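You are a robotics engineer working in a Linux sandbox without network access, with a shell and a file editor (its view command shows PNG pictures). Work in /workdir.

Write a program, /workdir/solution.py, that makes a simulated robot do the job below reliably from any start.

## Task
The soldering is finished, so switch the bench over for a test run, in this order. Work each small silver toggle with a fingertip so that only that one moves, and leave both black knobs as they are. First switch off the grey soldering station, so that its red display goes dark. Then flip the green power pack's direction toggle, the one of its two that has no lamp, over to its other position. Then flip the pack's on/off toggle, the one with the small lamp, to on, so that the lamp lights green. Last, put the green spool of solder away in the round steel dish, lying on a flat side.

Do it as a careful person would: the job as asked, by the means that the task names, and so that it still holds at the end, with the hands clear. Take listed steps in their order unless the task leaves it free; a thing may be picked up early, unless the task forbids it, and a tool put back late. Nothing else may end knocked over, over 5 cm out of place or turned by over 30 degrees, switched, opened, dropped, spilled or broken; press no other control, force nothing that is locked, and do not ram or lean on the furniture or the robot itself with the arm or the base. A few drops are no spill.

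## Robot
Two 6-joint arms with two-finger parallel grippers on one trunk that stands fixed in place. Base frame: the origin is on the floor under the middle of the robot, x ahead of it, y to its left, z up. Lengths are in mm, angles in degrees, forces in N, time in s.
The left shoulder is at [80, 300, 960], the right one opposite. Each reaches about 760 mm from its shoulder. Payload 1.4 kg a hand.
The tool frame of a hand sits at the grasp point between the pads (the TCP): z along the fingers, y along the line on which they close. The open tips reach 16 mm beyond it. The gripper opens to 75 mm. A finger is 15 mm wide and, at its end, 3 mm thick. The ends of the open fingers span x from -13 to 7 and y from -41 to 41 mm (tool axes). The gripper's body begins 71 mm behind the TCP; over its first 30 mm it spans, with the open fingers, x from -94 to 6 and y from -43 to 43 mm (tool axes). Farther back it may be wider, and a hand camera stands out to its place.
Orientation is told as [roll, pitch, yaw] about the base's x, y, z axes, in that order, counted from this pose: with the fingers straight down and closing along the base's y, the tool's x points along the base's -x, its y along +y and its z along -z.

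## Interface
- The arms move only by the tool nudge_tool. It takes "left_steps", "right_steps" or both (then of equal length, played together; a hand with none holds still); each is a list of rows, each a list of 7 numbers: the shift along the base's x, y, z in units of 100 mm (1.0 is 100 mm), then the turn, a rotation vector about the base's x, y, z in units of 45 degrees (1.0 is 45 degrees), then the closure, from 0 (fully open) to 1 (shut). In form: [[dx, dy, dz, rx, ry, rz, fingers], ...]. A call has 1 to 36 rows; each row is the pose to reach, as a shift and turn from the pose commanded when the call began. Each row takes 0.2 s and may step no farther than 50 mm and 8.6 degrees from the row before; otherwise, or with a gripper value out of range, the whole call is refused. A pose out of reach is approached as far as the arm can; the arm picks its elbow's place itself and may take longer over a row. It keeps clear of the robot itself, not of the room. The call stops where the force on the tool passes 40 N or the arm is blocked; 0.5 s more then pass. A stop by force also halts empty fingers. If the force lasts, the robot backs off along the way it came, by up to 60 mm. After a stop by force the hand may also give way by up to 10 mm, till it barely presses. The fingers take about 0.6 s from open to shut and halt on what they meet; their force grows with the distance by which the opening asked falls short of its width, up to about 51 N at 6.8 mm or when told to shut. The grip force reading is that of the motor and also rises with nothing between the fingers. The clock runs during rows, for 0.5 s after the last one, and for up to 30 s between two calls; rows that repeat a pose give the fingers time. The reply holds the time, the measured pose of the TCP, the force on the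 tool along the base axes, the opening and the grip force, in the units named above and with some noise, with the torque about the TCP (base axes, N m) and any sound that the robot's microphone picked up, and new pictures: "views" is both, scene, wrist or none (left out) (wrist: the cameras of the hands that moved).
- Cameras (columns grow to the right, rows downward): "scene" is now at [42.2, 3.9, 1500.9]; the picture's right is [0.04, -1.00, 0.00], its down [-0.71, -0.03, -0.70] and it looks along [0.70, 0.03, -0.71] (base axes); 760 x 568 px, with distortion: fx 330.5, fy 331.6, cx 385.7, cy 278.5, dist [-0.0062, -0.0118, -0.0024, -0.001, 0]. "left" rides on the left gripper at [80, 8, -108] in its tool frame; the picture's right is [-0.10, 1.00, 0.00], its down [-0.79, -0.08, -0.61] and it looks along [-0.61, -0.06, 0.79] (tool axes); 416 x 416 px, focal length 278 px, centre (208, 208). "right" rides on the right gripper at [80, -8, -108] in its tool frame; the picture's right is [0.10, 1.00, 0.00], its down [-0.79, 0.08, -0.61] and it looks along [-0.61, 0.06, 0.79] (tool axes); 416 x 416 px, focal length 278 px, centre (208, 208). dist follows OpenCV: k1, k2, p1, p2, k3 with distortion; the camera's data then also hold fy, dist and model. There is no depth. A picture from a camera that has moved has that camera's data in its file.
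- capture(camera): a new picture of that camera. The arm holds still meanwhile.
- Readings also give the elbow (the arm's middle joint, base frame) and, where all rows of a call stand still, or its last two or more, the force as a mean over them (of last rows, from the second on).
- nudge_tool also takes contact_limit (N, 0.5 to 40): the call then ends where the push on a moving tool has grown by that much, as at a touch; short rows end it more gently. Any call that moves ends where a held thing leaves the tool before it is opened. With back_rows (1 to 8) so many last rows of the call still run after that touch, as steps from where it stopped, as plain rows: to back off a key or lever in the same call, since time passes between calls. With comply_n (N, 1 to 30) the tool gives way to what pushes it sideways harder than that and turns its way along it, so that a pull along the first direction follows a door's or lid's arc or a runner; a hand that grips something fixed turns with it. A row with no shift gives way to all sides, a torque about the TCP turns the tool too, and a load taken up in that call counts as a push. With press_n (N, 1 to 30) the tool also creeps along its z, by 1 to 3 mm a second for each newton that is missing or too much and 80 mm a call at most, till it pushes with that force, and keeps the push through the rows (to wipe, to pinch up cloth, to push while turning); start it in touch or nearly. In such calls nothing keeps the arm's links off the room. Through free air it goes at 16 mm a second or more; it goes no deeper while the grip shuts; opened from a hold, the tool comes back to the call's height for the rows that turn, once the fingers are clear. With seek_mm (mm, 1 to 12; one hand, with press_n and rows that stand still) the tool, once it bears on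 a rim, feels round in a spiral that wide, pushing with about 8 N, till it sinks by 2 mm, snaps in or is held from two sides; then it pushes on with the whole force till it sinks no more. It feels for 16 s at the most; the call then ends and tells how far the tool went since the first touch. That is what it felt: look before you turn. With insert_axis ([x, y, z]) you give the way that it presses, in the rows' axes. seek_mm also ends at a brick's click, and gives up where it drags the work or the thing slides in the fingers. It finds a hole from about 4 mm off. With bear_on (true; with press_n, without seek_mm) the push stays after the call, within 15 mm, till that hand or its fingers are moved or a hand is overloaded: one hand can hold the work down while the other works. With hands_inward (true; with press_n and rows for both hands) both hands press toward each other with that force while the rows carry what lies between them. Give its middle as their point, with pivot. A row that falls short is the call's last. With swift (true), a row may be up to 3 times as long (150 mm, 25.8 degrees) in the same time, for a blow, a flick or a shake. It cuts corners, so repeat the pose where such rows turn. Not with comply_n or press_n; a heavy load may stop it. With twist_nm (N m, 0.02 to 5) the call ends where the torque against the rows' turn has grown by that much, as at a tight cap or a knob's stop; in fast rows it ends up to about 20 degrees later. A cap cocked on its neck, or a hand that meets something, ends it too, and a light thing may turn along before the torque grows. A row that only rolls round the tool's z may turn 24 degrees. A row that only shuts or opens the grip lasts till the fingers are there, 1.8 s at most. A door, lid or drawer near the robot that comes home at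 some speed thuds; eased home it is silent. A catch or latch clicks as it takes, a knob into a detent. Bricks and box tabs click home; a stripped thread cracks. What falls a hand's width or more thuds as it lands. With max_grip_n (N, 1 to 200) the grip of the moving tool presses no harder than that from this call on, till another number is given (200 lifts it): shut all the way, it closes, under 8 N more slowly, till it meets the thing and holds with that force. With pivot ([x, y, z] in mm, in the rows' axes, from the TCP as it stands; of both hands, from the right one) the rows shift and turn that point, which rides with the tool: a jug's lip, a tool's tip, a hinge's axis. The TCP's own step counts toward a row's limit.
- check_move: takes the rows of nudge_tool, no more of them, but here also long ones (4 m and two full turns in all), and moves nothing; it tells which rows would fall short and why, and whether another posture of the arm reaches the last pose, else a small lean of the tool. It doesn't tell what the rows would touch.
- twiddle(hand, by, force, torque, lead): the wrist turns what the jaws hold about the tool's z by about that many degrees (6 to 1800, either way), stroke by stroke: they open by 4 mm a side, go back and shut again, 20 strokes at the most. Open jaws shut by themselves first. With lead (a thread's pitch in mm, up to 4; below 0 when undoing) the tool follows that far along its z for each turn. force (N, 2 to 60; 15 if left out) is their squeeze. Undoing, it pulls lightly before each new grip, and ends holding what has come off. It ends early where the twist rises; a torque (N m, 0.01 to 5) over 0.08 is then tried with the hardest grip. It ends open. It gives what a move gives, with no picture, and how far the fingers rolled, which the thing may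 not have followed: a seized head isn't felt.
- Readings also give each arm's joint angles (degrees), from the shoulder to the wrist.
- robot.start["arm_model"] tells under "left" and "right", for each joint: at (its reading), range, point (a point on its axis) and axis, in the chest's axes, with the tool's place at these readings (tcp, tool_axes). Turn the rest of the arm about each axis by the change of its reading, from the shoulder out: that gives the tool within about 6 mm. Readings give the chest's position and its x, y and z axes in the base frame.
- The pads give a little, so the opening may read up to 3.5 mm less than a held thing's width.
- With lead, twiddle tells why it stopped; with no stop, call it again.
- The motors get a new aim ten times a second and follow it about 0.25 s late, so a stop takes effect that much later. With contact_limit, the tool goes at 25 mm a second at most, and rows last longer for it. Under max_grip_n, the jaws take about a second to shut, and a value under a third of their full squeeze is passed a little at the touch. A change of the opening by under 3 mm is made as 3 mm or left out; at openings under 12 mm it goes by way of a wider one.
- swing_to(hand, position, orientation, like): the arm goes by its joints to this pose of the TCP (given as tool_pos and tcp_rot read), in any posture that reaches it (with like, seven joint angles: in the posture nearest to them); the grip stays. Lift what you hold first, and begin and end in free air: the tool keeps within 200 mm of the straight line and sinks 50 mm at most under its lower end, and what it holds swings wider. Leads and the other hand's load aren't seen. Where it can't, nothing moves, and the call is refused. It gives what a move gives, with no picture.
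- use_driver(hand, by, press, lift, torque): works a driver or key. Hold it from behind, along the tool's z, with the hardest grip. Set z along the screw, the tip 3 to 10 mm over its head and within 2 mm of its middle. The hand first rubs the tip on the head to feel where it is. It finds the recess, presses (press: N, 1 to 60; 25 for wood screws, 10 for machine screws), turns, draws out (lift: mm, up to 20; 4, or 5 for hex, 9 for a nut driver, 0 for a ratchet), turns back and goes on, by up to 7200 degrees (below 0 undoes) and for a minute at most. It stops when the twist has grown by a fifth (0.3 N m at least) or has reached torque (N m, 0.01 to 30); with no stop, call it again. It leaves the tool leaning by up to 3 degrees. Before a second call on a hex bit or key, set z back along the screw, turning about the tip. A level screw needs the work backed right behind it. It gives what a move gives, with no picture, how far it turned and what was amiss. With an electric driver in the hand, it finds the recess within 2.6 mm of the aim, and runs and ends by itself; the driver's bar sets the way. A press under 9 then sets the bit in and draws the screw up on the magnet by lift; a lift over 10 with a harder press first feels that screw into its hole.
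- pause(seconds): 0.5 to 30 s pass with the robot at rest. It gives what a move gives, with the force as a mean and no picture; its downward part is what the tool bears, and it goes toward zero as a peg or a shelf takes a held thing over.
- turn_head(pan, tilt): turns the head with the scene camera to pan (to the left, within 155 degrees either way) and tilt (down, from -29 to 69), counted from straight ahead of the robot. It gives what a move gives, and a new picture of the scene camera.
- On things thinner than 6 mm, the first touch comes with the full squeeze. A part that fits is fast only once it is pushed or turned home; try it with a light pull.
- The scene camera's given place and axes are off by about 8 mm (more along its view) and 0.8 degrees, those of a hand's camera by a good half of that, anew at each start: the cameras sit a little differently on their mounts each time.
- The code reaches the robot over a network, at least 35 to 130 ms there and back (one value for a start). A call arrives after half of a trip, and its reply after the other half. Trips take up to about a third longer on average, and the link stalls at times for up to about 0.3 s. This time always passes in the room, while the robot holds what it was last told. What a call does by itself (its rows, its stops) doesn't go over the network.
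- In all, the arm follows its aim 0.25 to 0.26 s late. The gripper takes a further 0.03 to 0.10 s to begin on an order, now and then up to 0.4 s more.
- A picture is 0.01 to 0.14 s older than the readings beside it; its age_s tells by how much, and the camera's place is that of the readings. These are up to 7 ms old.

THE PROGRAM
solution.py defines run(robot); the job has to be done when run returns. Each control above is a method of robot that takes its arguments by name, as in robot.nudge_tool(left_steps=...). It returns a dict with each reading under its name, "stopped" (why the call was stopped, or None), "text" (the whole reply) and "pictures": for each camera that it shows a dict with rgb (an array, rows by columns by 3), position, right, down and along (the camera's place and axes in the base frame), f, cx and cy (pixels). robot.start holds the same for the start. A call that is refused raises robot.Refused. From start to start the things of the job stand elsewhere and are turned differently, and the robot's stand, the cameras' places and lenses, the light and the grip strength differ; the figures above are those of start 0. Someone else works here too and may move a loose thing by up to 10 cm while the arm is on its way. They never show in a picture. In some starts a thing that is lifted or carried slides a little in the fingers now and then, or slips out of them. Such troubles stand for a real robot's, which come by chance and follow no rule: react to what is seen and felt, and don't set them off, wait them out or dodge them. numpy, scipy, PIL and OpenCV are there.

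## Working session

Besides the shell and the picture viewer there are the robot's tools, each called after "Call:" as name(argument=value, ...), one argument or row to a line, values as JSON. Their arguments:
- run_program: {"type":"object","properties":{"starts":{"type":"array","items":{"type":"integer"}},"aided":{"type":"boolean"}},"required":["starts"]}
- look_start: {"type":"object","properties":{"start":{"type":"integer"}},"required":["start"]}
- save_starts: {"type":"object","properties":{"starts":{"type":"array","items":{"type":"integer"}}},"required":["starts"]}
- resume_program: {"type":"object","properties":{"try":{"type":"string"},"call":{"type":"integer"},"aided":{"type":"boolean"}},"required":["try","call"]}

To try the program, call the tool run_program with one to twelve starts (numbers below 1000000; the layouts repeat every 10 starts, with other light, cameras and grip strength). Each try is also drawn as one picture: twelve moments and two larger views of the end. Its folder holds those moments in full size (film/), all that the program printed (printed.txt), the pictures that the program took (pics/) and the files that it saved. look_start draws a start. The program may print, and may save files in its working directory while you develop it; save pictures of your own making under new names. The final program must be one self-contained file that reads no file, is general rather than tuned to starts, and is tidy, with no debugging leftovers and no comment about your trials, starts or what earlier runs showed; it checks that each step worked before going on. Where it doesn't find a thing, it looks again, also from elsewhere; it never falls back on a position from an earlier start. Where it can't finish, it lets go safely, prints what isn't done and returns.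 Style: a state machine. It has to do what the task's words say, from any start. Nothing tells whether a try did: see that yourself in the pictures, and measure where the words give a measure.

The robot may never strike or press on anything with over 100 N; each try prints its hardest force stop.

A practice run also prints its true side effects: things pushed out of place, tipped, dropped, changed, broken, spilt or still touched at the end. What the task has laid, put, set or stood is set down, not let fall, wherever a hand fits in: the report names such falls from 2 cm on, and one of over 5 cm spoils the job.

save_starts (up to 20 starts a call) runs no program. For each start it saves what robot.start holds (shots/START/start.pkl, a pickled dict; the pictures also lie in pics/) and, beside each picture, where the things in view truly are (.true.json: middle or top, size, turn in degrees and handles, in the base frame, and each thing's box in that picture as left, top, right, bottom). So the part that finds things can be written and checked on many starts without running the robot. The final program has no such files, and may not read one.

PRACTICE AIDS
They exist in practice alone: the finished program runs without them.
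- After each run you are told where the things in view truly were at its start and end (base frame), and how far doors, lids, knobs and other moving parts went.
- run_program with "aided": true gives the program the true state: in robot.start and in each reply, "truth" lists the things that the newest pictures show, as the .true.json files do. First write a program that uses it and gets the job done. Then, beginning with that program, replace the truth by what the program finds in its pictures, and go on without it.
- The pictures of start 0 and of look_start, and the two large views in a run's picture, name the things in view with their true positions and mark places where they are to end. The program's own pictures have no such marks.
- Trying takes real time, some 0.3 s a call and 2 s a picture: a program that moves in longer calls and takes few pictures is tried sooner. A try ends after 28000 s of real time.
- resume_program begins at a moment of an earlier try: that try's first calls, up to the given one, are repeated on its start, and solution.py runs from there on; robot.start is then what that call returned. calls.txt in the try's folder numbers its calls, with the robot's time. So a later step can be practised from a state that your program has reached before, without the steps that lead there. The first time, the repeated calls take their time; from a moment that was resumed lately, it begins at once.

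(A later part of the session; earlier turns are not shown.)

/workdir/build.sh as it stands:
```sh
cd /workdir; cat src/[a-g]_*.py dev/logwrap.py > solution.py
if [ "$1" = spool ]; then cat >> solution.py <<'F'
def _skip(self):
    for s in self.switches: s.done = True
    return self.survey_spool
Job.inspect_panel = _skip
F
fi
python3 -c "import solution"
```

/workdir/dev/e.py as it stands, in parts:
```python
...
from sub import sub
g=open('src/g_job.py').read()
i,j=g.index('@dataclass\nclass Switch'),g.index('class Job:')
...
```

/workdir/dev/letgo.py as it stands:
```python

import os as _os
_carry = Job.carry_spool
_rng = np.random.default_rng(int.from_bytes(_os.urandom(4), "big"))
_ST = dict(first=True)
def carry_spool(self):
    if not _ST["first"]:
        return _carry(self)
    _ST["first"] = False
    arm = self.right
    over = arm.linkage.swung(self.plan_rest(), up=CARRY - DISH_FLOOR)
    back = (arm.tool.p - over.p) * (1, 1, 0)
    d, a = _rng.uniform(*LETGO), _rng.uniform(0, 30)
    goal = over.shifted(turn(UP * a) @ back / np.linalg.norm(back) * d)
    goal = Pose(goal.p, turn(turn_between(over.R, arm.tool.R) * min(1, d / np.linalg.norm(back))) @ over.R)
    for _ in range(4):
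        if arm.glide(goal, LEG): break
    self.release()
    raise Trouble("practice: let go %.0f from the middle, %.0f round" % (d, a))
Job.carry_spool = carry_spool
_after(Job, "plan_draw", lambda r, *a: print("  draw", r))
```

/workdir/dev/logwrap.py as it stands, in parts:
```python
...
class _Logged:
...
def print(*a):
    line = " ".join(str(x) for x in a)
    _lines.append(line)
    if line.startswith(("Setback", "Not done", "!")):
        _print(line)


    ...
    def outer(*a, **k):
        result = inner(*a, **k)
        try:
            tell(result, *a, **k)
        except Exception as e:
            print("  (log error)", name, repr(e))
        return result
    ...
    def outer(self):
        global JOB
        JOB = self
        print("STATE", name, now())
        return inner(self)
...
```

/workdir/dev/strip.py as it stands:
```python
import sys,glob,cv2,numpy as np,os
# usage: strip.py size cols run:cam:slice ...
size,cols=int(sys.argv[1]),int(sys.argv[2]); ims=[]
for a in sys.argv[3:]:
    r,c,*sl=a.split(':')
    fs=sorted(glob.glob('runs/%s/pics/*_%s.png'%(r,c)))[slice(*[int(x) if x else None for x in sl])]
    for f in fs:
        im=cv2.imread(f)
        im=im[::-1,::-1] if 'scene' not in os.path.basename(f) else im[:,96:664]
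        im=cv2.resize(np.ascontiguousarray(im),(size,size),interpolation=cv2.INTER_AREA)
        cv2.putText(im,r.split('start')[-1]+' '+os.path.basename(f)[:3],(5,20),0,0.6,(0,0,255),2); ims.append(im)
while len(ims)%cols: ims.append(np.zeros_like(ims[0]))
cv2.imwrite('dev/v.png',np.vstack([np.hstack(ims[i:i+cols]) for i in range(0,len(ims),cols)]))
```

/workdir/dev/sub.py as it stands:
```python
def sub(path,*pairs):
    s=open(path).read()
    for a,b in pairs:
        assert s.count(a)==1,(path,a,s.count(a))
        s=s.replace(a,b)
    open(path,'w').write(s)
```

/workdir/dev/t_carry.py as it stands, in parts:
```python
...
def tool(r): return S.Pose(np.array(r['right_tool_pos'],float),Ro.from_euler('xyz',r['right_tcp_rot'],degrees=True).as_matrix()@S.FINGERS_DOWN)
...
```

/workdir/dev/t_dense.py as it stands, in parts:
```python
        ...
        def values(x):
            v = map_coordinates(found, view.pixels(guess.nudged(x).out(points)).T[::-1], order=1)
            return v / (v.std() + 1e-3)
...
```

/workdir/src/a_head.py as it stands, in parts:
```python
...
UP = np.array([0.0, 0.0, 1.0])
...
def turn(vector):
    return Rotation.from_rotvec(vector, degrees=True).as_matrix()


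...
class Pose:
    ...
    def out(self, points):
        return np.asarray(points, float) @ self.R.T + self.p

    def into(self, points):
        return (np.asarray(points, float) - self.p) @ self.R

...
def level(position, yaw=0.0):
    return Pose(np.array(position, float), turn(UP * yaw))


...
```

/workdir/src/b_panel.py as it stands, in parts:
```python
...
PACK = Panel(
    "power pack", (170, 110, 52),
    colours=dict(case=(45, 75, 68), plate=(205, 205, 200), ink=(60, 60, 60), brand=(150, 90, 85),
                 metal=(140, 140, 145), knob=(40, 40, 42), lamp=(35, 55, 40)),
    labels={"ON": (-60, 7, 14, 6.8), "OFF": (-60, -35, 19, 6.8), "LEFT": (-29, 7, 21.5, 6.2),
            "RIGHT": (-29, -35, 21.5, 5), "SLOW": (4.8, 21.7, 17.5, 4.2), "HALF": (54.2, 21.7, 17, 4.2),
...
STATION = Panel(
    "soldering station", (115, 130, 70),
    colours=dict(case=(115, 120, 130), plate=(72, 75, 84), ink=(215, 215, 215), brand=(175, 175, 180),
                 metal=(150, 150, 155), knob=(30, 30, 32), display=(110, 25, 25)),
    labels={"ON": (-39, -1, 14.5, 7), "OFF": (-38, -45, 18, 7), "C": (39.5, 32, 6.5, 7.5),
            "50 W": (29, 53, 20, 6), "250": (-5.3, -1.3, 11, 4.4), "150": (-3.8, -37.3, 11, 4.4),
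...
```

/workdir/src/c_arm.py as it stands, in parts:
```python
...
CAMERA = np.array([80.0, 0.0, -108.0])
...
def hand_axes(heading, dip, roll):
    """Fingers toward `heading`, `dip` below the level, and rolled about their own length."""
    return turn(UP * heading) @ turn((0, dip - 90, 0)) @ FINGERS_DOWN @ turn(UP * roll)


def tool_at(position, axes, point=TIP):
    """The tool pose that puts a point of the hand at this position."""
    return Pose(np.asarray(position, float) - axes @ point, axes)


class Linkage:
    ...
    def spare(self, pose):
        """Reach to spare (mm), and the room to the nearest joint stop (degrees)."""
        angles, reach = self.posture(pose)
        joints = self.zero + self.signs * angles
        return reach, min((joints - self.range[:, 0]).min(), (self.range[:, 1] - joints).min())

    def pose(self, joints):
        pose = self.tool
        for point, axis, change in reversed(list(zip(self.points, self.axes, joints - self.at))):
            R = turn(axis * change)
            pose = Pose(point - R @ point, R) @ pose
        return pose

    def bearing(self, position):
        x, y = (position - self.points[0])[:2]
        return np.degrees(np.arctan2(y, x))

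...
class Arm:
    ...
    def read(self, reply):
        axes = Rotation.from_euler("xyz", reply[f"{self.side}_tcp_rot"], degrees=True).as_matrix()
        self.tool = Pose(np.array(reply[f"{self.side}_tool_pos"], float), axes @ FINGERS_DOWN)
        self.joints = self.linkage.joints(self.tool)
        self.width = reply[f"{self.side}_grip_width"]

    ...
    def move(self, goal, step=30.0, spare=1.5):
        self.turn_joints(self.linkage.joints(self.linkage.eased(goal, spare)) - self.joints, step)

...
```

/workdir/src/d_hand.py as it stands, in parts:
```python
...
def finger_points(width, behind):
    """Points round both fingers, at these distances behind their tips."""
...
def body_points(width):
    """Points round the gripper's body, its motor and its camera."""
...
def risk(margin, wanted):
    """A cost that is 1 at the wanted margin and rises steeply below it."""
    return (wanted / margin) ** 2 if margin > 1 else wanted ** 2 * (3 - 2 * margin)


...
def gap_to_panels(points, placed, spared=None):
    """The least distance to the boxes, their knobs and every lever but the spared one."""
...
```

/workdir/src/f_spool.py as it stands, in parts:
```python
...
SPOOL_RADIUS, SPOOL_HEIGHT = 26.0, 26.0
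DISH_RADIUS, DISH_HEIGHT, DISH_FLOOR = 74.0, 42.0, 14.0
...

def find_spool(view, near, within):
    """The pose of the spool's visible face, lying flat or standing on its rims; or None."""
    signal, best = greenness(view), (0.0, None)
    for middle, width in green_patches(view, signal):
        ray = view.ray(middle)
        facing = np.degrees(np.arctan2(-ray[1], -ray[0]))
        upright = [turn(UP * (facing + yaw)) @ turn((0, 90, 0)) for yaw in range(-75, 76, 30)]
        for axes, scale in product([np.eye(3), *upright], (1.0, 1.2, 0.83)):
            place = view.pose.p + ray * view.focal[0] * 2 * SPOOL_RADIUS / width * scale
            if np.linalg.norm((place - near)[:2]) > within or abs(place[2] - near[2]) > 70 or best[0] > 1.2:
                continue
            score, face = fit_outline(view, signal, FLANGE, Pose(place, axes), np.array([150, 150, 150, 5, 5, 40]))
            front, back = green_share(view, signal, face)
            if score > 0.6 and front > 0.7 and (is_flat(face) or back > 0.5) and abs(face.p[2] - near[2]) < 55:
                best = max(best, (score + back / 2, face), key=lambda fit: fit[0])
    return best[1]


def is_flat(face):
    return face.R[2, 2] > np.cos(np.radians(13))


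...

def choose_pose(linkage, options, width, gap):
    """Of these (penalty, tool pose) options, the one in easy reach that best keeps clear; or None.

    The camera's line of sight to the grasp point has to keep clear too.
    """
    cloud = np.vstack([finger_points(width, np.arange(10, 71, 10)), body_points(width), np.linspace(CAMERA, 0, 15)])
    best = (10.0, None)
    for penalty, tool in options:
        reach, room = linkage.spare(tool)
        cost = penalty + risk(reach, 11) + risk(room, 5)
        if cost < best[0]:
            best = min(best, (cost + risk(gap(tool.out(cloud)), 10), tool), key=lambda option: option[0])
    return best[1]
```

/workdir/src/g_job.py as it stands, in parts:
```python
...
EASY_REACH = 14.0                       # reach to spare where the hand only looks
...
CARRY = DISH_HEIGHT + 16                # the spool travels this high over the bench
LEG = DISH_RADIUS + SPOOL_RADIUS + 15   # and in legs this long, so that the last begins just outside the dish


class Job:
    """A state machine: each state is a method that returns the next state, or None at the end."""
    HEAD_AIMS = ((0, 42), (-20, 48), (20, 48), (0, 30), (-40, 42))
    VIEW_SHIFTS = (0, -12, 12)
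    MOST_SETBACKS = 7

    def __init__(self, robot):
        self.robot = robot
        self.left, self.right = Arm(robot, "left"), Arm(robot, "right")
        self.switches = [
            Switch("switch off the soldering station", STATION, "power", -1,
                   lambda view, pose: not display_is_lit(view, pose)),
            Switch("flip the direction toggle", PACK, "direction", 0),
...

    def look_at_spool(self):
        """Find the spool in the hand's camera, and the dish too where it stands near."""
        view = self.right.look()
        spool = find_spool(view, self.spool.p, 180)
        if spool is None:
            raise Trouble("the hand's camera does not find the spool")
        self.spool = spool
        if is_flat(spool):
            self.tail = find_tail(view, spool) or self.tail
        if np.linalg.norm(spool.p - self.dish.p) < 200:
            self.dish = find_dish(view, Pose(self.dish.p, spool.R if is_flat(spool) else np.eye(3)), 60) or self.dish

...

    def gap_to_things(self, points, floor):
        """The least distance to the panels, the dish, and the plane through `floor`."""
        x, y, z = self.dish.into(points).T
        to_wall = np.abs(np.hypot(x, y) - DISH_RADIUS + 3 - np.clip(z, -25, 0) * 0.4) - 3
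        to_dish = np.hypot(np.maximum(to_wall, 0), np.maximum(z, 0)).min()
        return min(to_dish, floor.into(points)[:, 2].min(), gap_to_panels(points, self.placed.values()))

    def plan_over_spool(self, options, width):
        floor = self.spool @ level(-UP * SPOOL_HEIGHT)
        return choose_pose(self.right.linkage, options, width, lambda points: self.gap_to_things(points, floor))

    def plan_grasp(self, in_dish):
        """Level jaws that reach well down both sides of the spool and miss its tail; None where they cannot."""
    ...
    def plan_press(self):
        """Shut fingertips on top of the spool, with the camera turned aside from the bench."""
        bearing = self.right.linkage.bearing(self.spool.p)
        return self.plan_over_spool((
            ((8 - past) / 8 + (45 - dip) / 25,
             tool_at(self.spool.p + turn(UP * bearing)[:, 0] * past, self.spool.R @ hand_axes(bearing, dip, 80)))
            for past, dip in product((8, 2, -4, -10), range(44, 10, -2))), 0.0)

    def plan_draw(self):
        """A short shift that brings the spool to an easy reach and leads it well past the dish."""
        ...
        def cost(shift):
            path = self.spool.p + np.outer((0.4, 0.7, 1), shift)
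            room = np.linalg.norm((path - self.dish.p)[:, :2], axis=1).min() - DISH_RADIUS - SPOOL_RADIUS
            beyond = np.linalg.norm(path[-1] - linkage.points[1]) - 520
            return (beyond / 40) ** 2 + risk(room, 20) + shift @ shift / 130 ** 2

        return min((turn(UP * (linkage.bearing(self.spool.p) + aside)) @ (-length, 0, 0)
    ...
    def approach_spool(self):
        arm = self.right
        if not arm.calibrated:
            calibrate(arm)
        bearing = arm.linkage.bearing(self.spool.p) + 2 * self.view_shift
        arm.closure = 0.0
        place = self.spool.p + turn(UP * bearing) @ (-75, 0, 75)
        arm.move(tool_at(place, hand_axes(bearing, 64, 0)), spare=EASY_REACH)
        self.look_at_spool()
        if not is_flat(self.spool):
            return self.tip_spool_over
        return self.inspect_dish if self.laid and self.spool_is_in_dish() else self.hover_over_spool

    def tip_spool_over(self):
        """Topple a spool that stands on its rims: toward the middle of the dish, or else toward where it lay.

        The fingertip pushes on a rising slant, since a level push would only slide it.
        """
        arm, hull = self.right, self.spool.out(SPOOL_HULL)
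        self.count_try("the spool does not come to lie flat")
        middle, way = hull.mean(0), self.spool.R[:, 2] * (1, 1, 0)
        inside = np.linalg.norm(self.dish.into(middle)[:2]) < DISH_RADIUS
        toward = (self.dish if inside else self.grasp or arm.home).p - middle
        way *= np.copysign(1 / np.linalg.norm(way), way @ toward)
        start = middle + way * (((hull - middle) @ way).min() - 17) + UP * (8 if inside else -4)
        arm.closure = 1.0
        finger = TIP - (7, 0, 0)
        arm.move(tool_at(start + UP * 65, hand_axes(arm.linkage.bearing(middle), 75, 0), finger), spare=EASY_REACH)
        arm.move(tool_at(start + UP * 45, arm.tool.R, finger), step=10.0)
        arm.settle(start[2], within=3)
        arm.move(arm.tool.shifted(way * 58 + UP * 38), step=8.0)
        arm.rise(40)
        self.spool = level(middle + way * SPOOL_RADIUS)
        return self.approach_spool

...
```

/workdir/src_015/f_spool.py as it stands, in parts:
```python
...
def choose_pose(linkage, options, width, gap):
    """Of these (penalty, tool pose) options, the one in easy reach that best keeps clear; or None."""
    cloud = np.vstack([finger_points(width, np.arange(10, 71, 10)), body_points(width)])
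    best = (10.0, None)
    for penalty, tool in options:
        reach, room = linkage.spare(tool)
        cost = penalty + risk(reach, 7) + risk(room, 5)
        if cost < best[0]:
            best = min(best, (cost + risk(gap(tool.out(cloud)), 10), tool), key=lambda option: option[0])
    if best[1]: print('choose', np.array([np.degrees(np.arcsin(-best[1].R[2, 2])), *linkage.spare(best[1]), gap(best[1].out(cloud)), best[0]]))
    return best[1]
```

View /workdir/dev/v.png

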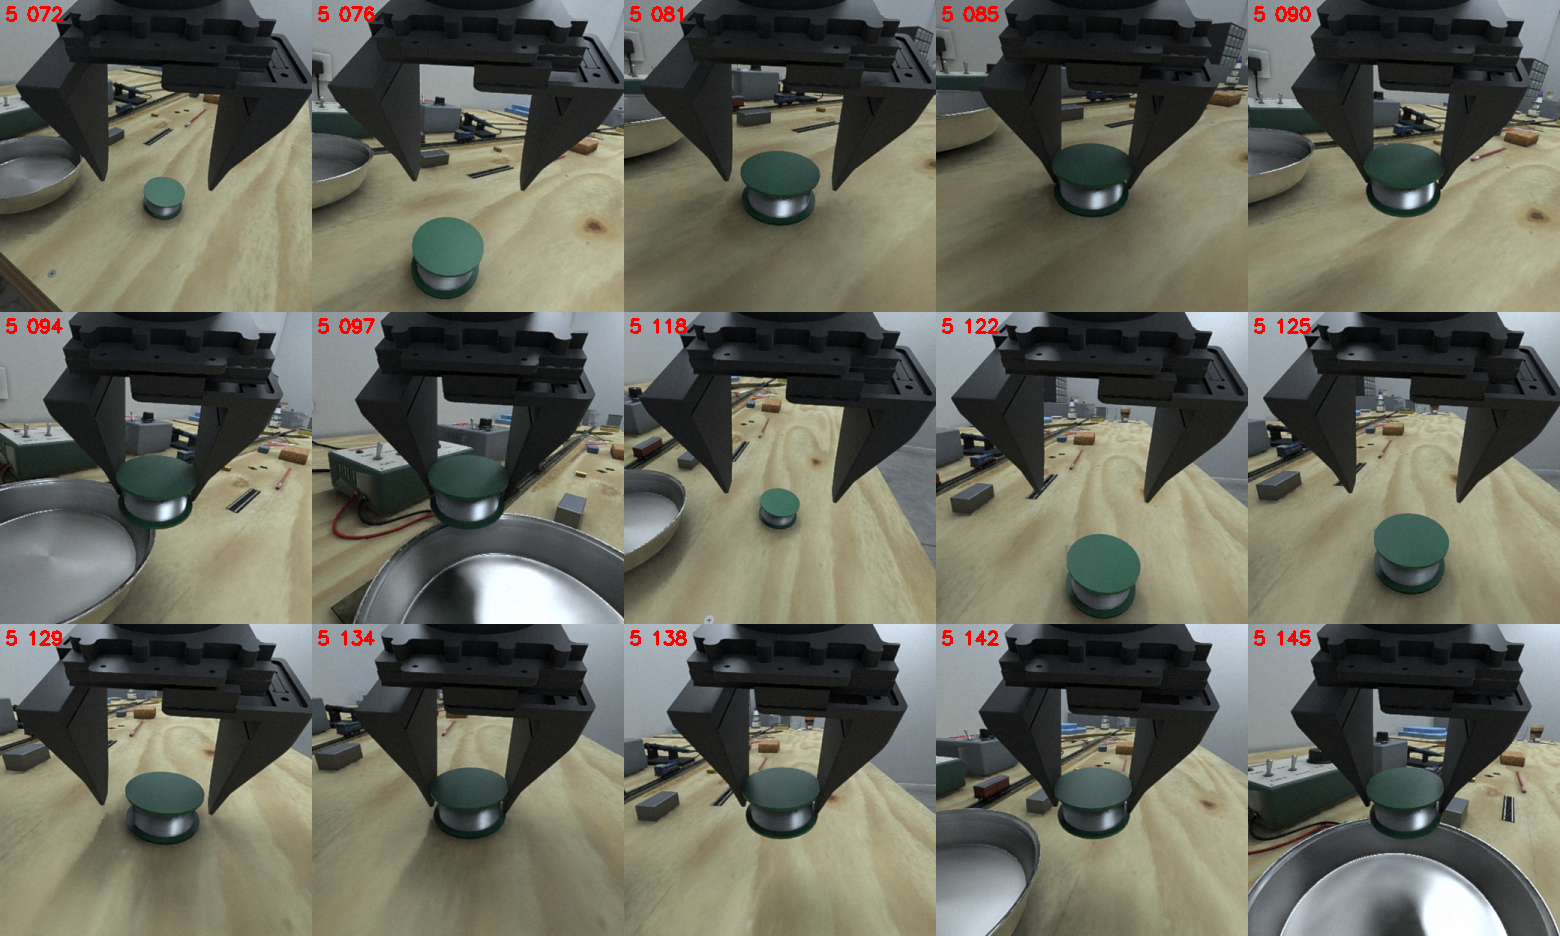

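```bash
cd /workdir && grep "track\|Setback\|spool (\|grip " runs/042_start10/debug.txt | cut -c1-110 | head -44; python3 dev/strip.py 260 6 042_start10:right:6:24; python3 - <<'E'
import pickle,numpy as np
log=pickle.load(open('runs/042_start10/log.pkl','rb'))
for i,(n,k,r) in enumerate(log):
    if r.get('stopped'):
        for n,k,r in log[i-4:i+1]:
            if 'right_tool_pos' in r and n!='capture': print(n,r['time_s'],r['right_tool_pos'],r['right_tcp_rot'],r['right_grip_width'],r['right_finger_force'],len(k.get('right_steps',[])),(r['stopped'] or '')[:20])
E
```

```text
  pic 4 spool (array([ 675. , -266.7,  889.9]), array([-0.6, -4.7, -0.7]))
  pic 5 spool (array([ 673.9, -264.4,  886. ]), array([ 0.1, -4.8, -3.8]))
  pic 6 track [-0.1  5.8 -1.8] 75.1
  grip 0 49.4
  pic 7 track [ 0.2  0.7 -0.7] 49.4
Setback in grip_spool: stopped in row 8 (right hand): the held thing left the tool; the commanded pose is now 
  pic 9 spool (array([ 686.1, -264.2,  890.3]), array([-0.6, -4.6, -0.2]))
  pic 10 spool (array([ 685. , -266.1,  887.7]), array([-0.3, -4.7, -0.3]))
  pic 11 track [ 0.6 -3.3 -0.7] 74.5
  grip 0 49.7
  pic 12 track [ 2.   0.7 -2. ] 49.7
Setback in grip_spool: stopped in row 10 (right hand): the held thing left the tool; the commanded pose is now
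  pic 14 spool (array([ 692.9, -247.1,  889.8]), array([-0.1, -5. ,  1.9]))
  pic 15 spool (array([ 690.6, -245.5,  887.7]), array([-0.1, -5. ,  0.3]))
  pic 16 track [ 4.   0.8 -2.7] 75.1
  grip 0 49.7
  pic 17 track [ 4.1  0.8 -4.2] 49.7
Setback in grip_spool: stopped in row 8 (right hand): the held thing left the tool; the commanded pose is now 
  pic 19 spool (array([ 720.3, -283.8,  893.3]), array([-0.5, -5. ,  1.2]))
  pic 20 spool (array([ 712.2, -288.1,  890.7]), array([-0.5, -3.8,  2.8]))
  pic 21 spool (array([ 711.6, -288.7,  890. ]), array([-1. , -3.8,  2.9]))
  pic 22 spool (array([ 629.7, -285.4,  887.9]), array([-1.1, -4.7, -0.6]))
  pic 23 spool (array([ 628.9, -283. ,  884.2]), array([-0.7, -4.1,  0.8]))
  pic 24 track [5.7 3.3 2.6] 75.1
  grip 0 49.1
  pic 25 track [ 3.8  0.4 -3.2] 49.1
  grip 66.0 66.2
Setback in carry_spool: practice: let go 106 from the middle, 3 round
  pic 27 spool (array([ 613.8, -204.9,  887.8]), array([-0.2, -4.5,  0.4]))
  pic 28 spool (array([ 616.5, -207. ,  883.4]), array([ 0.4, -4. , -1.9]))
  pic 29 spool (array([ 615.9, -207.4,  882.1]), array([ 0.3, -4. , -3.2]))
  pic 30 track [ 4.1 -1.1  2.3] 75.1
  grip 0 49.4
  pic 31 track [ 1.9  0.7 -2.8] 49.4
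  pic 32 track [ 3.9  0.7 -5.2] 49.4
  pic 33 track [ 3.   0.5 -4.1] 49.4
  pic 34 track [ 3.4  0.3 -4.6] 49.4
  grip 66.0 66.4
  grip 75.0 75.1
  pic 35 spool (array([562.7, -88.3, 896.3]), array([ 1.6, -5.7, -2. ]))
nudge_tool 50.4 [670.8, -269.0, 881.1] [-3.9, -40.8, 40.0] 49.4 51.3 4 
pause 51.5 [670.9, -269.0, 881.1] [-3.9, -40.8, 40.0] 49.4 51.3 0 
nudge_tool 53.9 [675.2, -269.7, 930.6] [-8.0, -44.2, 42.7] 0.0 38.8 12 stopped in row 8 (ri
nudge_tool 89.3 [680.2, -261.9, 883.0] [0.4, -42.3, -17.0] 49.7 51.0 4 
pause 90.5 [680.1, -261.9, 883.1] [0.4, -42.3, -17.0] 49.7 50.9 0 
nudge_tool 94.1 [684.4, -260.9, 937.4] [3.3, -46.5, -18.9] 0.0 36.5 12 stopped in row 10 (r
nudge_tool 131.6 [687.7, -246.7, 883.7] [-0.5, -42.4, -2.8] 49.7 50.8 4 
pause 132.7 [687.7, -246.6, 883.7] [-0.5, -42.4, -2.8] 49.7 51.3 0 
nudge_tool 136.0 [688.3, -246.5, 921.1] [0.3, -45.5, -3.3] 49.7 51.1 12 
nudge_tool 138.2 [691.0, -246.0, 947.1] [1.0, -48.2, -3.9] 0.0 38.6 8 stopped in row 8 (ri
```

View /workdir/dev/v.png

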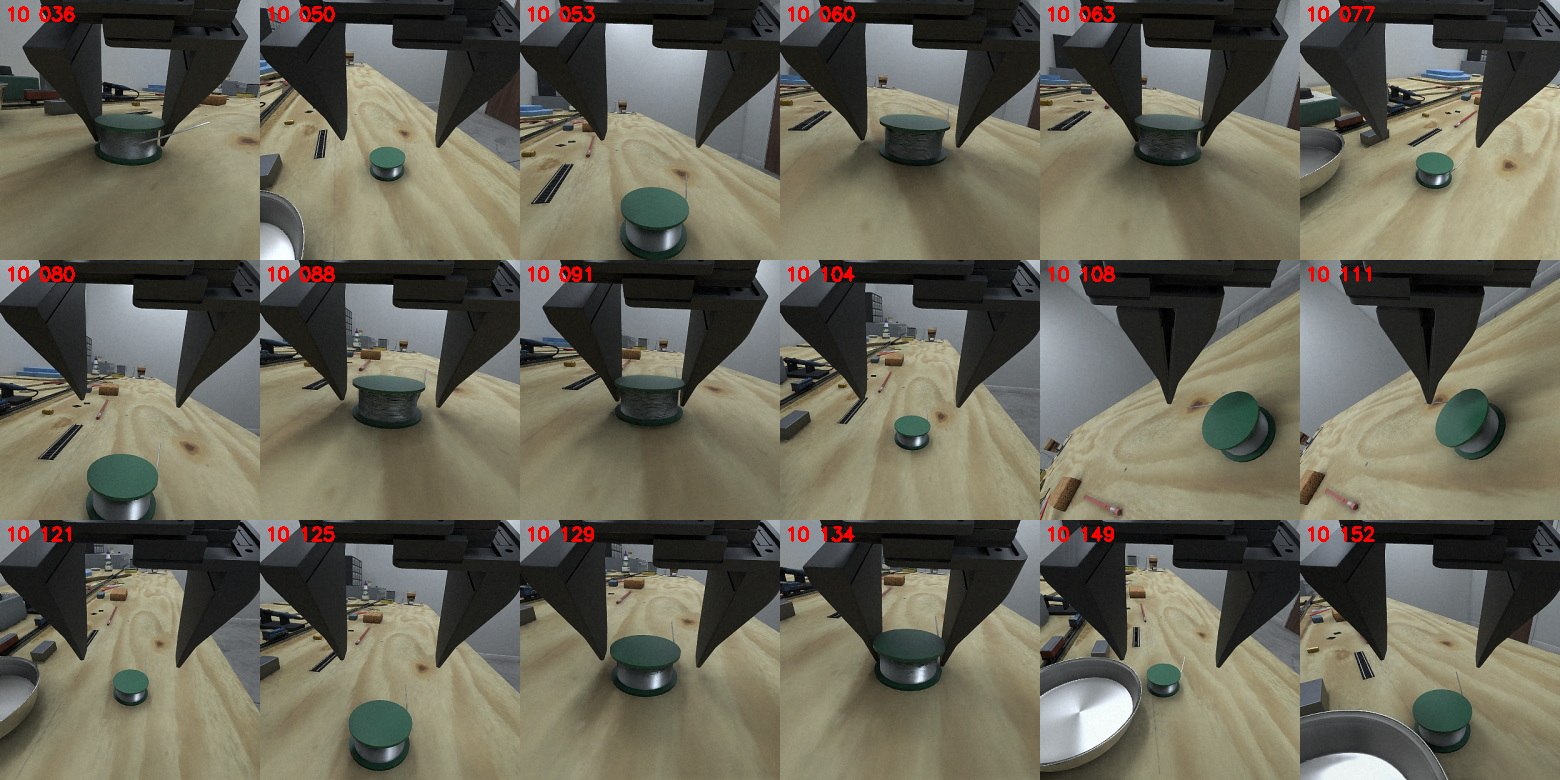

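```bash
cd /workdir && python3 - <<'E'
import sys; sys.path.insert(0,'dev')
from sub import sub
sub('src/f_spool.py',
('''def find_spool(view, near, within):
    """The pose of the spool's visible face, lying flat or standing on its rims; or None."""
''','''def find_spool(view, near, within, higher):
    """The pose of the spool's visible face, lying flat or standing on its rims; or None.

    It is looked for `within` so far beside a place, and up to `higher` over or under it.
    """
'''),
('abs(face.p[2] - near[2]) < 55:','abs(face.p[2] - near[2]) < higher:'))
sub('src/g_job.py',
('''LEG = DISH_RADIUS + SPOOL_RADIUS + 15   # and in legs this long, so that the last begins just outside the dish
''','''LEG = DISH_RADIUS + SPOOL_RADIUS + 35   # and in legs this long, so that the last begins outside the dish
'''),
('MOST_SETBACKS = 7','MOST_SETBACKS = 10'),
('''    def look_at_spool(self):
''','''    def look_at_spool(self, higher=18):
'''),
('find_spool(view, self.spool.p, 180)','find_spool(view, self.spool.p, 180, higher)'),
('''        self.look_at_spool()
        if not is_flat(self.spool):
''','''        self.look_at_spool(higher=55)
        if not is_flat(self.spool):
'''),
('''            ((8 - past) / 8 + (45 - dip) / 25,
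             tool_at(self.spool.p + turn(UP * bearing)[:, 0] * past, self.spool.R @ hand_axes(bearing, dip, 80)))
            for past, dip in product((8, 2, -4, -10), range(44, 10, -2))), 0.0)
''','''            ((8 - past) / 8 + (60 - dip) / 30 + (roll < 0) / 2,
             tool_at(self.spool.p + turn(UP * bearing)[:, 0] * past, self.spool.R @ hand_axes(bearing, dip, roll)))
            for past, dip, roll in product((8, 2, -4, -10), range(60, 10, -2), (80, -80))), 0.0)
'''),
('''        arm.move(tool_at(start + UP * 45, arm.tool.R, finger), step=10.0)
''','''        arm.move(tool_at(start + UP * 45, arm.tool.R, finger), step=10.0, spare=EASY_REACH)
'''),
('''UP * 38), step=8.0)''','''UP * 38), step=8.0, spare=EASY_REACH)'''))
E
cat > dev/t_press.py <<'E'
import sys,pickle; sys.path.insert(0,'.')
exec(''.join(open(f).read() for f in sorted(__import__('glob').glob('src/[a-g]_*.py'))))
np.set_printoptions(precision=0,suppress=True,linewidth=200)
class R: start=pickle.load(open('shots/218287/start.pkl','rb')); Refused=Exception
job=Job(R); lk=job.right.linkage
job.placed={PACK.name:(PACK,level((640,160,902))),STATION.name:(STATION,level((835,180,920)))}
for q in ([7.4,63,23.7,74.3,88.7,-2.3],[7.4,50,30,74.3,88.7,-2.3],[7.4,50,40,74.3,88.7,-2.3]): print(q,lk.spare(lk.pose(np.array(q))))
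for d in ((518,-57),(554,-100),(553,-203)):
    job.dish=level((*d,892.)); b=lk.bearing(job.dish.p)
    for dist in (95,115):
      for a in (0,-25,-50,-75,-100,-130):
        job.spool=level(job.dish.p+turn(UP*(b+a))@(dist,0,-16)); g=job.plan_grasp(False); p=job.plan_press(); s=job.plan_draw()
        print(d,dist,a,job.spool.p[:2],'grasp',g and np.round([np.degrees(np.arcsin(-g.R[2,2]))]),'press',p and (int(np.degrees(np.arcsin(-p.R[2,2]))),'cam left' if (p.out(CAMERA)-p.p)@turn(UP*lk.bearing(p.p))[:,1]>0 else 'cam right', np.array(lk.spare(p))),'draw',s[:2])
job.dish=level((553,-203,892.))
for sp in ((740,-391),(810,-460),(720,-285),(700,-200)):
    job.spool=level((*sp,876.)); p=job.plan_press(); print(sp,p and (int(np.degrees(np.arcsin(-p.R[2,2]))),np.array(lk.spare(p))),job.plan_draw())
E
python3 dev/t_press.py
```

```text
[7.4, 63, 23.7, 74.3, 88.7, -2.3] (np.float64(1.9457681635824429), np.float64(13.710456772099775))
[7.4, 50, 30, 74.3, 88.7, -2.3] (np.float64(5.176597854044132), np.float64(13.705940335361163))
[7.4, 50, 40, 74.3, 88.7, -2.3] (np.float64(13.468349241197075), np.float64(13.703151841867793))
(518, -57) 95 0 [602. -12.] grasp None press (59, 'cam left', array([12., 37.])) draw [  61. -115.]
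(518, -57) 95 -25 [613. -52.] grasp None press (59, 'cam left', array([20., 41.])) draw [  32. -126.]
(518, -57) 95 -50 [606. -93.] grasp None press (59, 'cam left', array([40., 43.])) draw [   2. -130.]
(518, -57) 95 -75 [ 583. -127.] grasp None press (59, 'cam left', array([72., 43.])) draw [ 15. -99.]
(518, -57) 95 -100 [ 547. -147.] grasp None press (59, 'cam left', array([110.,  44.])) draw [ 30. -95.]
(518, -57) 95 -130 [ 498. -150.] grasp [62.] press (59, 'cam left', array([153.,  44.])) draw [  42. -123.]
(518, -57) 115 0 [620.  -3.] grasp None press (53, 'cam left', array([19., 42.])) draw [  37. -114.]
(518, -57) 115 -25 [633. -51.] grasp None press (53, 'cam left', array([28., 42.])) draw [ -15. -129.]
(518, -57) 115 -50 [ 625. -100.] grasp None press (59, 'cam left', array([26., 43.])) draw [ -20. -108.]
(518, -57) 115 -75 [ 596. -141.] grasp [64.] press (59, 'cam left', array([64., 43.])) draw [ -4. -70.]
(518, -57) 115 -100 [ 553. -166.] grasp [62.] press (59, 'cam left', array([109.,  44.])) draw [ 16. -58.]
(518, -57) 115 -130 [ 494. -169.] grasp [62.] press (59, 'cam left', array([162.,  44.])) draw [  37. -124.]
(554, -100) 95 0 [642. -64.] grasp None press (57, 'cam left', array([ 7., 31.])) draw [  49. -121.]
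(554, -100) 95 -25 [ 649. -105.] grasp None press (58, 'cam left', array([15., 39.])) draw [  19. -129.]
(554, -100) 95 -50 [ 638. -145.] grasp None press (59, 'cam left', array([27., 43.])) draw [ -34. -126.]
(554, -100) 95 -75 [ 611. -176.] grasp None press (59, 'cam left', array([58., 43.])) draw [ -14. -109.]
(554, -100) 95 -100 [ 574. -193.] grasp None press (59, 'cam left', array([96., 43.])) draw [ 18. -88.]
(554, -100) 95 -130 [ 525. -190.] grasp [62.] press (59, 'cam left', array([140.,  44.])) draw [  30. -127.]
(554, -100) 115 0 [661. -57.] grasp None press (49, 'cam left', array([22., 42.])) draw [  25. -117.]
(554, -100) 115 -25 [ 669. -106.] grasp None press (52, 'cam left', array([22., 42.])) draw [ -28. -127.]
(554, -100) 115 -50 [ 656. -154.] grasp None press (55, 'cam left', array([30., 42.])) draw [ -53. -108.]
(554, -100) 115 -75 [ 623. -192.] grasp None press (59, 'cam left', array([50., 43.])) draw [-26. -76.]
(554, -100) 115 -100 [ 578. -212.] grasp [60.] press (59, 'cam left', array([96., 43.])) draw [ 10. -59.]
(554, -100) 115 -130 [ 519. -209.] grasp [62.] press (59, 'cam left', array([149.,  44.])) draw [  25. -128.]
(553, -203) 95 0 [ 646. -185.] grasp None press (59, 'cam left', array([28., 43.])) draw [  25. -128.]
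(553, -203) 95 -25 [ 645. -226.] grasp None press (59, 'cam left', array([35., 43.])) draw [  -6. -130.]
(553, -203) 95 -50 [ 627. -263.] grasp None press (59, 'cam left', array([55., 43.])) draw [ -36. -125.]
(553, -203) 95 -75 [ 595. -288.] grasp None press (59, 'cam left', array([87., 43.])) draw [  2. -90.]
(553, -203) 95 -100 [ 555. -298.] grasp None press (59, 'cam left', array([124.,  44.])) draw [   0. -110.]
(553, -203) 95 -130 [ 507. -286.] grasp [62.] press (59, 'cam left', array([168.,  45.])) draw [   4. -130.]
(553, -203) 115 0 [ 666. -181.] grasp None press (55, 'cam left', array([26., 42.])) draw [   2. -120.]
(553, -203) 115 -25 [ 665. -231.] grasp None press (58, 'cam left', array([26., 43.])) draw [ -52. -119.]
(553, -203) 115 -50 [ 643. -275.] grasp [62.] press (59, 'cam left', array([41., 43.])) draw [-42. -80.]
(553, -203) 115 -75 [ 604. -306.] grasp [66.] press (59, 'cam left', array([79., 43.])) draw [-11. -59.]
(553, -203) 115 -100 [ 555. -318.] grasp [62.] press (59, 'cam left', array([123.,  44.])) draw [ -3. -80.]
(553, -203) 115 -130 [ 497. -304.] grasp [62.] press (59, 'cam left', array([176.,  45.])) draw [  -1. -130.]
(740, -391) (38, array([30., 41.])) [-129.   17.    0.]
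(810, -460) (17, array([12., 37.])) [-127.   27.    0.]
(720, -285) (44, array([33., 42.])) [-112.  -44.    0.]
(700, -200) (50, array([22., 42.])) [ -67. -111.    0.]
```

```bash
cd /workdir && python3 - <<'E'
import sys; sys.path.insert(0,'dev')
from sub import sub
sub('src/f_spool.py',
('''    """Of these (penalty, tool pose) options, the one in easy reach that best keeps clear; or None.

    The camera's line of sight to the grasp point has to keep clear too.
    """
    cloud = np.vstack([finger_points(width, np.arange(10, 71, 10)), body_points(width), np.linspace(CAMERA, 0, 15)])
''','''    """Of these (penalty, tool pose) options, the one in easy reach that best keeps clear; or None."""
    cloud = np.vstack([finger_points(width, np.arange(10, 71, 10)), body_points(width)])
'''))
sub('src/g_job.py',
('''    def gap_to_things(self, points, floor):
        """The least distance to the panels, the dish, and the plane through `floor`."""
        x, y, z = self.dish.into(points).T
        to_wall = np.abs(np.hypot(x, y) - DISH_RADIUS + 3 - np.clip(z, -25, 0) * 0.4) - 3
        to_dish = np.hypot(np.maximum(to_wall, 0), np.maximum(z, 0)).min()
        return min(to_dish, floor.into(points)[:, 2].min(), gap_to_panels(points, self.placed.values()))

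    def plan_over_spool(self, options, width):
        floor = self.spool @ level(-UP * SPOOL_HEIGHT)
''','''    def gap_to_things(self, points, floor):
        """The least distance to the dish, the panels, and the plane through `floor`."""
        return min(gap_to_dish(points, self.dish), gap_to_panels(points, self.placed.values()),
                   floor.into(points)[:, 2].min())

    def plan_over_spool(self, options, width):
        """The best of these poses that keeps clear, and from which the dish does not hide the spool."""
        floor = self.spool @ level(-UP * SPOOL_HEIGHT)
        options = ((penalty + risk(gap_to_dish(np.linspace(tool.out(CAMERA), self.spool.p, 30), self.dish), 10), tool)
                   for penalty, tool in options)
'''),
('''            path = self.spool.p + np.outer((0.4, 0.7, 1), shift)
            room = np.linalg.norm((path - self.dish.p)[:, :2], axis=1).min() - DISH_RADIUS - SPOOL_RADIUS
            beyond = np.linalg.norm(path[-1] - linkage.points[1]) - 520
            return (beyond / 40) ** 2 + risk(room, 20) + shift @ shift / 130 ** 2
''','''            path = self.spool.p + np.linspace(0, shift, 10)
            room = np.linalg.norm((path - self.dish.p)[:, :2], axis=1) - DISH_RADIUS - SPOOL_RADIUS
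            beyond = np.linalg.norm(path[-1] - linkage.points[1]) - 520
            nearer = max(min(room[0], 20) - room.min(), 0)
            return (beyond / 40) ** 2 + risk(room[-1], 35) + nearer + shift @ shift / 110 ** 2
'''))
sub('src/f_spool.py',
('''def choose_pose(''','''def gap_to_dish(points, dish):
    """The least distance to the dish's slanting wall."""
    x, y, z = dish.into(points).T
    to_wall = np.abs(np.hypot(x, y) - DISH_RADIUS + 3 - np.clip(z, -25, 0) * 0.4) - 3
    return np.hypot(np.maximum(to_wall, 0), np.maximum(z, 0)).min()


def choose_pose('''))
E
python3 dev/t_press.py | sed -n '4,15p;28,50p' | sed 's/array//g'
```

```text
(518, -57) 95 0 [602. -12.] grasp None press (59, 'cam left', ([12., 37.])) draw [  37. -114.]
(518, -57) 95 -25 [613. -52.] grasp None press (59, 'cam right', ([20., 41.])) draw [   9. -120.]
(518, -57) 95 -50 [606. -93.] grasp None press (59, 'cam left', ([40., 43.])) draw [-16. -99.]
(518, -57) 95 -75 [ 583. -127.] grasp None press (59, 'cam left', ([72., 43.])) draw [ 10. -69.]
(518, -57) 95 -100 [ 547. -147.] grasp None press (59, 'cam left', ([110.,  44.])) draw [ 21. -67.]
(518, -57) 95 -130 [ 498. -150.] grasp [62.] press (59, 'cam left', ([153.,  44.])) draw [  36. -104.]
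(518, -57) 115 0 [620.  -3.] grasp None press (53, 'cam left', ([19., 42.])) draw [ 33. -62.]
(518, -57) 115 -25 [633. -51.] grasp None press (55, 'cam left', ([19., 42.])) draw [   7. -120.]
(518, -57) 115 -50 [ 625. -100.] grasp None press (59, 'cam left', ([26., 43.])) draw [-35. -94.]
(518, -57) 115 -75 [ 596. -141.] grasp [64.] press (59, 'cam left', ([64., 43.])) draw [ -4. -60.]
(518, -57) 115 -100 [ 553. -166.] grasp [62.] press (59, 'cam left', ([109.,  44.])) draw [ 16. -58.]
(518, -57) 115 -130 [ 494. -169.] grasp [62.] press (59, 'cam left', ([162.,  44.])) draw [  37. -124.]
(553, -203) 95 0 [ 646. -185.] grasp None press (59, 'cam left', ([28., 43.])) draw [ 19. -98.]
(553, -203) 95 -25 [ 645. -226.] grasp None press (59, 'cam right', ([35., 43.])) draw [ -27. -117.]
(553, -203) 95 -50 [ 627. -263.] grasp None press (59, 'cam left', ([55., 43.])) draw [-25. -86.]
(553, -203) 95 -75 [ 595. -288.] grasp None press (59, 'cam left', ([87., 43.])) draw [  2. -70.]
(553, -203) 95 -100 [ 555. -298.] grasp None press (59, 'cam left', ([124.,  44.])) draw [  0. -80.]
(553, -203) 95 -130 [ 507. -286.] grasp [62.] press (59, 'cam left', ([168.,  45.])) draw [   4. -130.]
(553, -203) 115 0 [ 666. -181.] grasp None press (55, 'cam left', ([26., 42.])) draw [ 15. -78.]
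(553, -203) 115 -25 [ 665. -231.] grasp None press (58, 'cam left', ([26., 43.])) draw [ -26. -107.]
(553, -203) 115 -50 [ 643. -275.] grasp [62.] press (59, 'cam left', ([41., 43.])) draw [-42. -80.]
(553, -203) 115 -75 [ 604. -306.] grasp [66.] press (59, 'cam left', ([79., 43.])) draw [-11. -59.]
(553, -203) 115 -100 [ 555. -318.] grasp [62.] press (59, 'cam left', ([123.,  44.])) draw [ -2. -60.]
(553, -203) 115 -130 [ 497. -304.] grasp [62.] press (59, 'cam left', ([176.,  45.])) draw [  -1. -130.]
(740, -391) (38, ([30., 41.])) [-129.   17.    0.]
(810, -460) (17, ([12., 37.])) [-127.   27.    0.]
(720, -285) (44, ([33., 42.])) [-111.  -68.    0.]
(700, -200) (50, ([22., 42.])) [ -67. -111.    0.]
```

```bash
cd /workdir && sed -i 's/self.spool.p, 30), self.dish), 10), tool)/self.spool.p, 30), self.dish), 15), tool)/; s|(roll < 0) / 2,|(roll < 0) / 4,|' src/g_job.py && python3 dev/t_press.py | sed -n '4,15p;40,50p' | sed 's/array//g' | cut -c1-100; sh build.sh spool && cat dev/letgo.py >> solution.py && echo "LETGO = (104, 116)" >> solution.py && python3 -c "import solution" && echo ok
```

```text
(518, -57) 95 0 [602. -12.] grasp None press (59, 'cam left', ([12., 37.])) draw [  37. -114.]
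(518, -57) 95 -25 [613. -52.] grasp None press (59, 'cam right', ([20., 41.])) draw [   9. -120.]
(518, -57) 95 -50 [606. -93.] grasp None press None draw [-16. -99.]
(518, -57) 95 -75 [ 583. -127.] grasp None press (59, 'cam left', ([72., 43.])) draw [ 10. -69.]
(518, -57) 95 -100 [ 547. -147.] grasp None press (59, 'cam left', ([110.,  44.])) draw [ 21. -67.]
(518, -57) 95 -130 [ 498. -150.] grasp [62.] press (59, 'cam left', ([153.,  44.])) draw [  36. -104
(518, -57) 115 0 [620.  -3.] grasp None press (53, 'cam left', ([19., 42.])) draw [ 33. -62.]
(518, -57) 115 -25 [633. -51.] grasp None press (55, 'cam right', ([19., 42.])) draw [   7. -120.]
(518, -57) 115 -50 [ 625. -100.] grasp None press (59, 'cam left', ([26., 43.])) draw [-35. -94.]
(518, -57) 115 -75 [ 596. -141.] grasp [64.] press (59, 'cam left', ([64., 43.])) draw [ -4. -60.]
(518, -57) 115 -100 [ 553. -166.] grasp [62.] press (59, 'cam left', ([109.,  44.])) draw [ 16. -58.
(518, -57) 115 -130 [ 494. -169.] grasp [62.] press (59, 'cam left', ([162.,  44.])) draw [  37. -12
(740, -391) (38, ([30., 41.])) [-129.   17.    0.]
(810, -460) (17, ([12., 37.])) [-127.   27.    0.]
(720, -285) (46, ([26., 42.])) [-111.  -68.    0.]
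(700, -200) (50, ([22., 42.])) [ -67. -111.    0.]
ok
```

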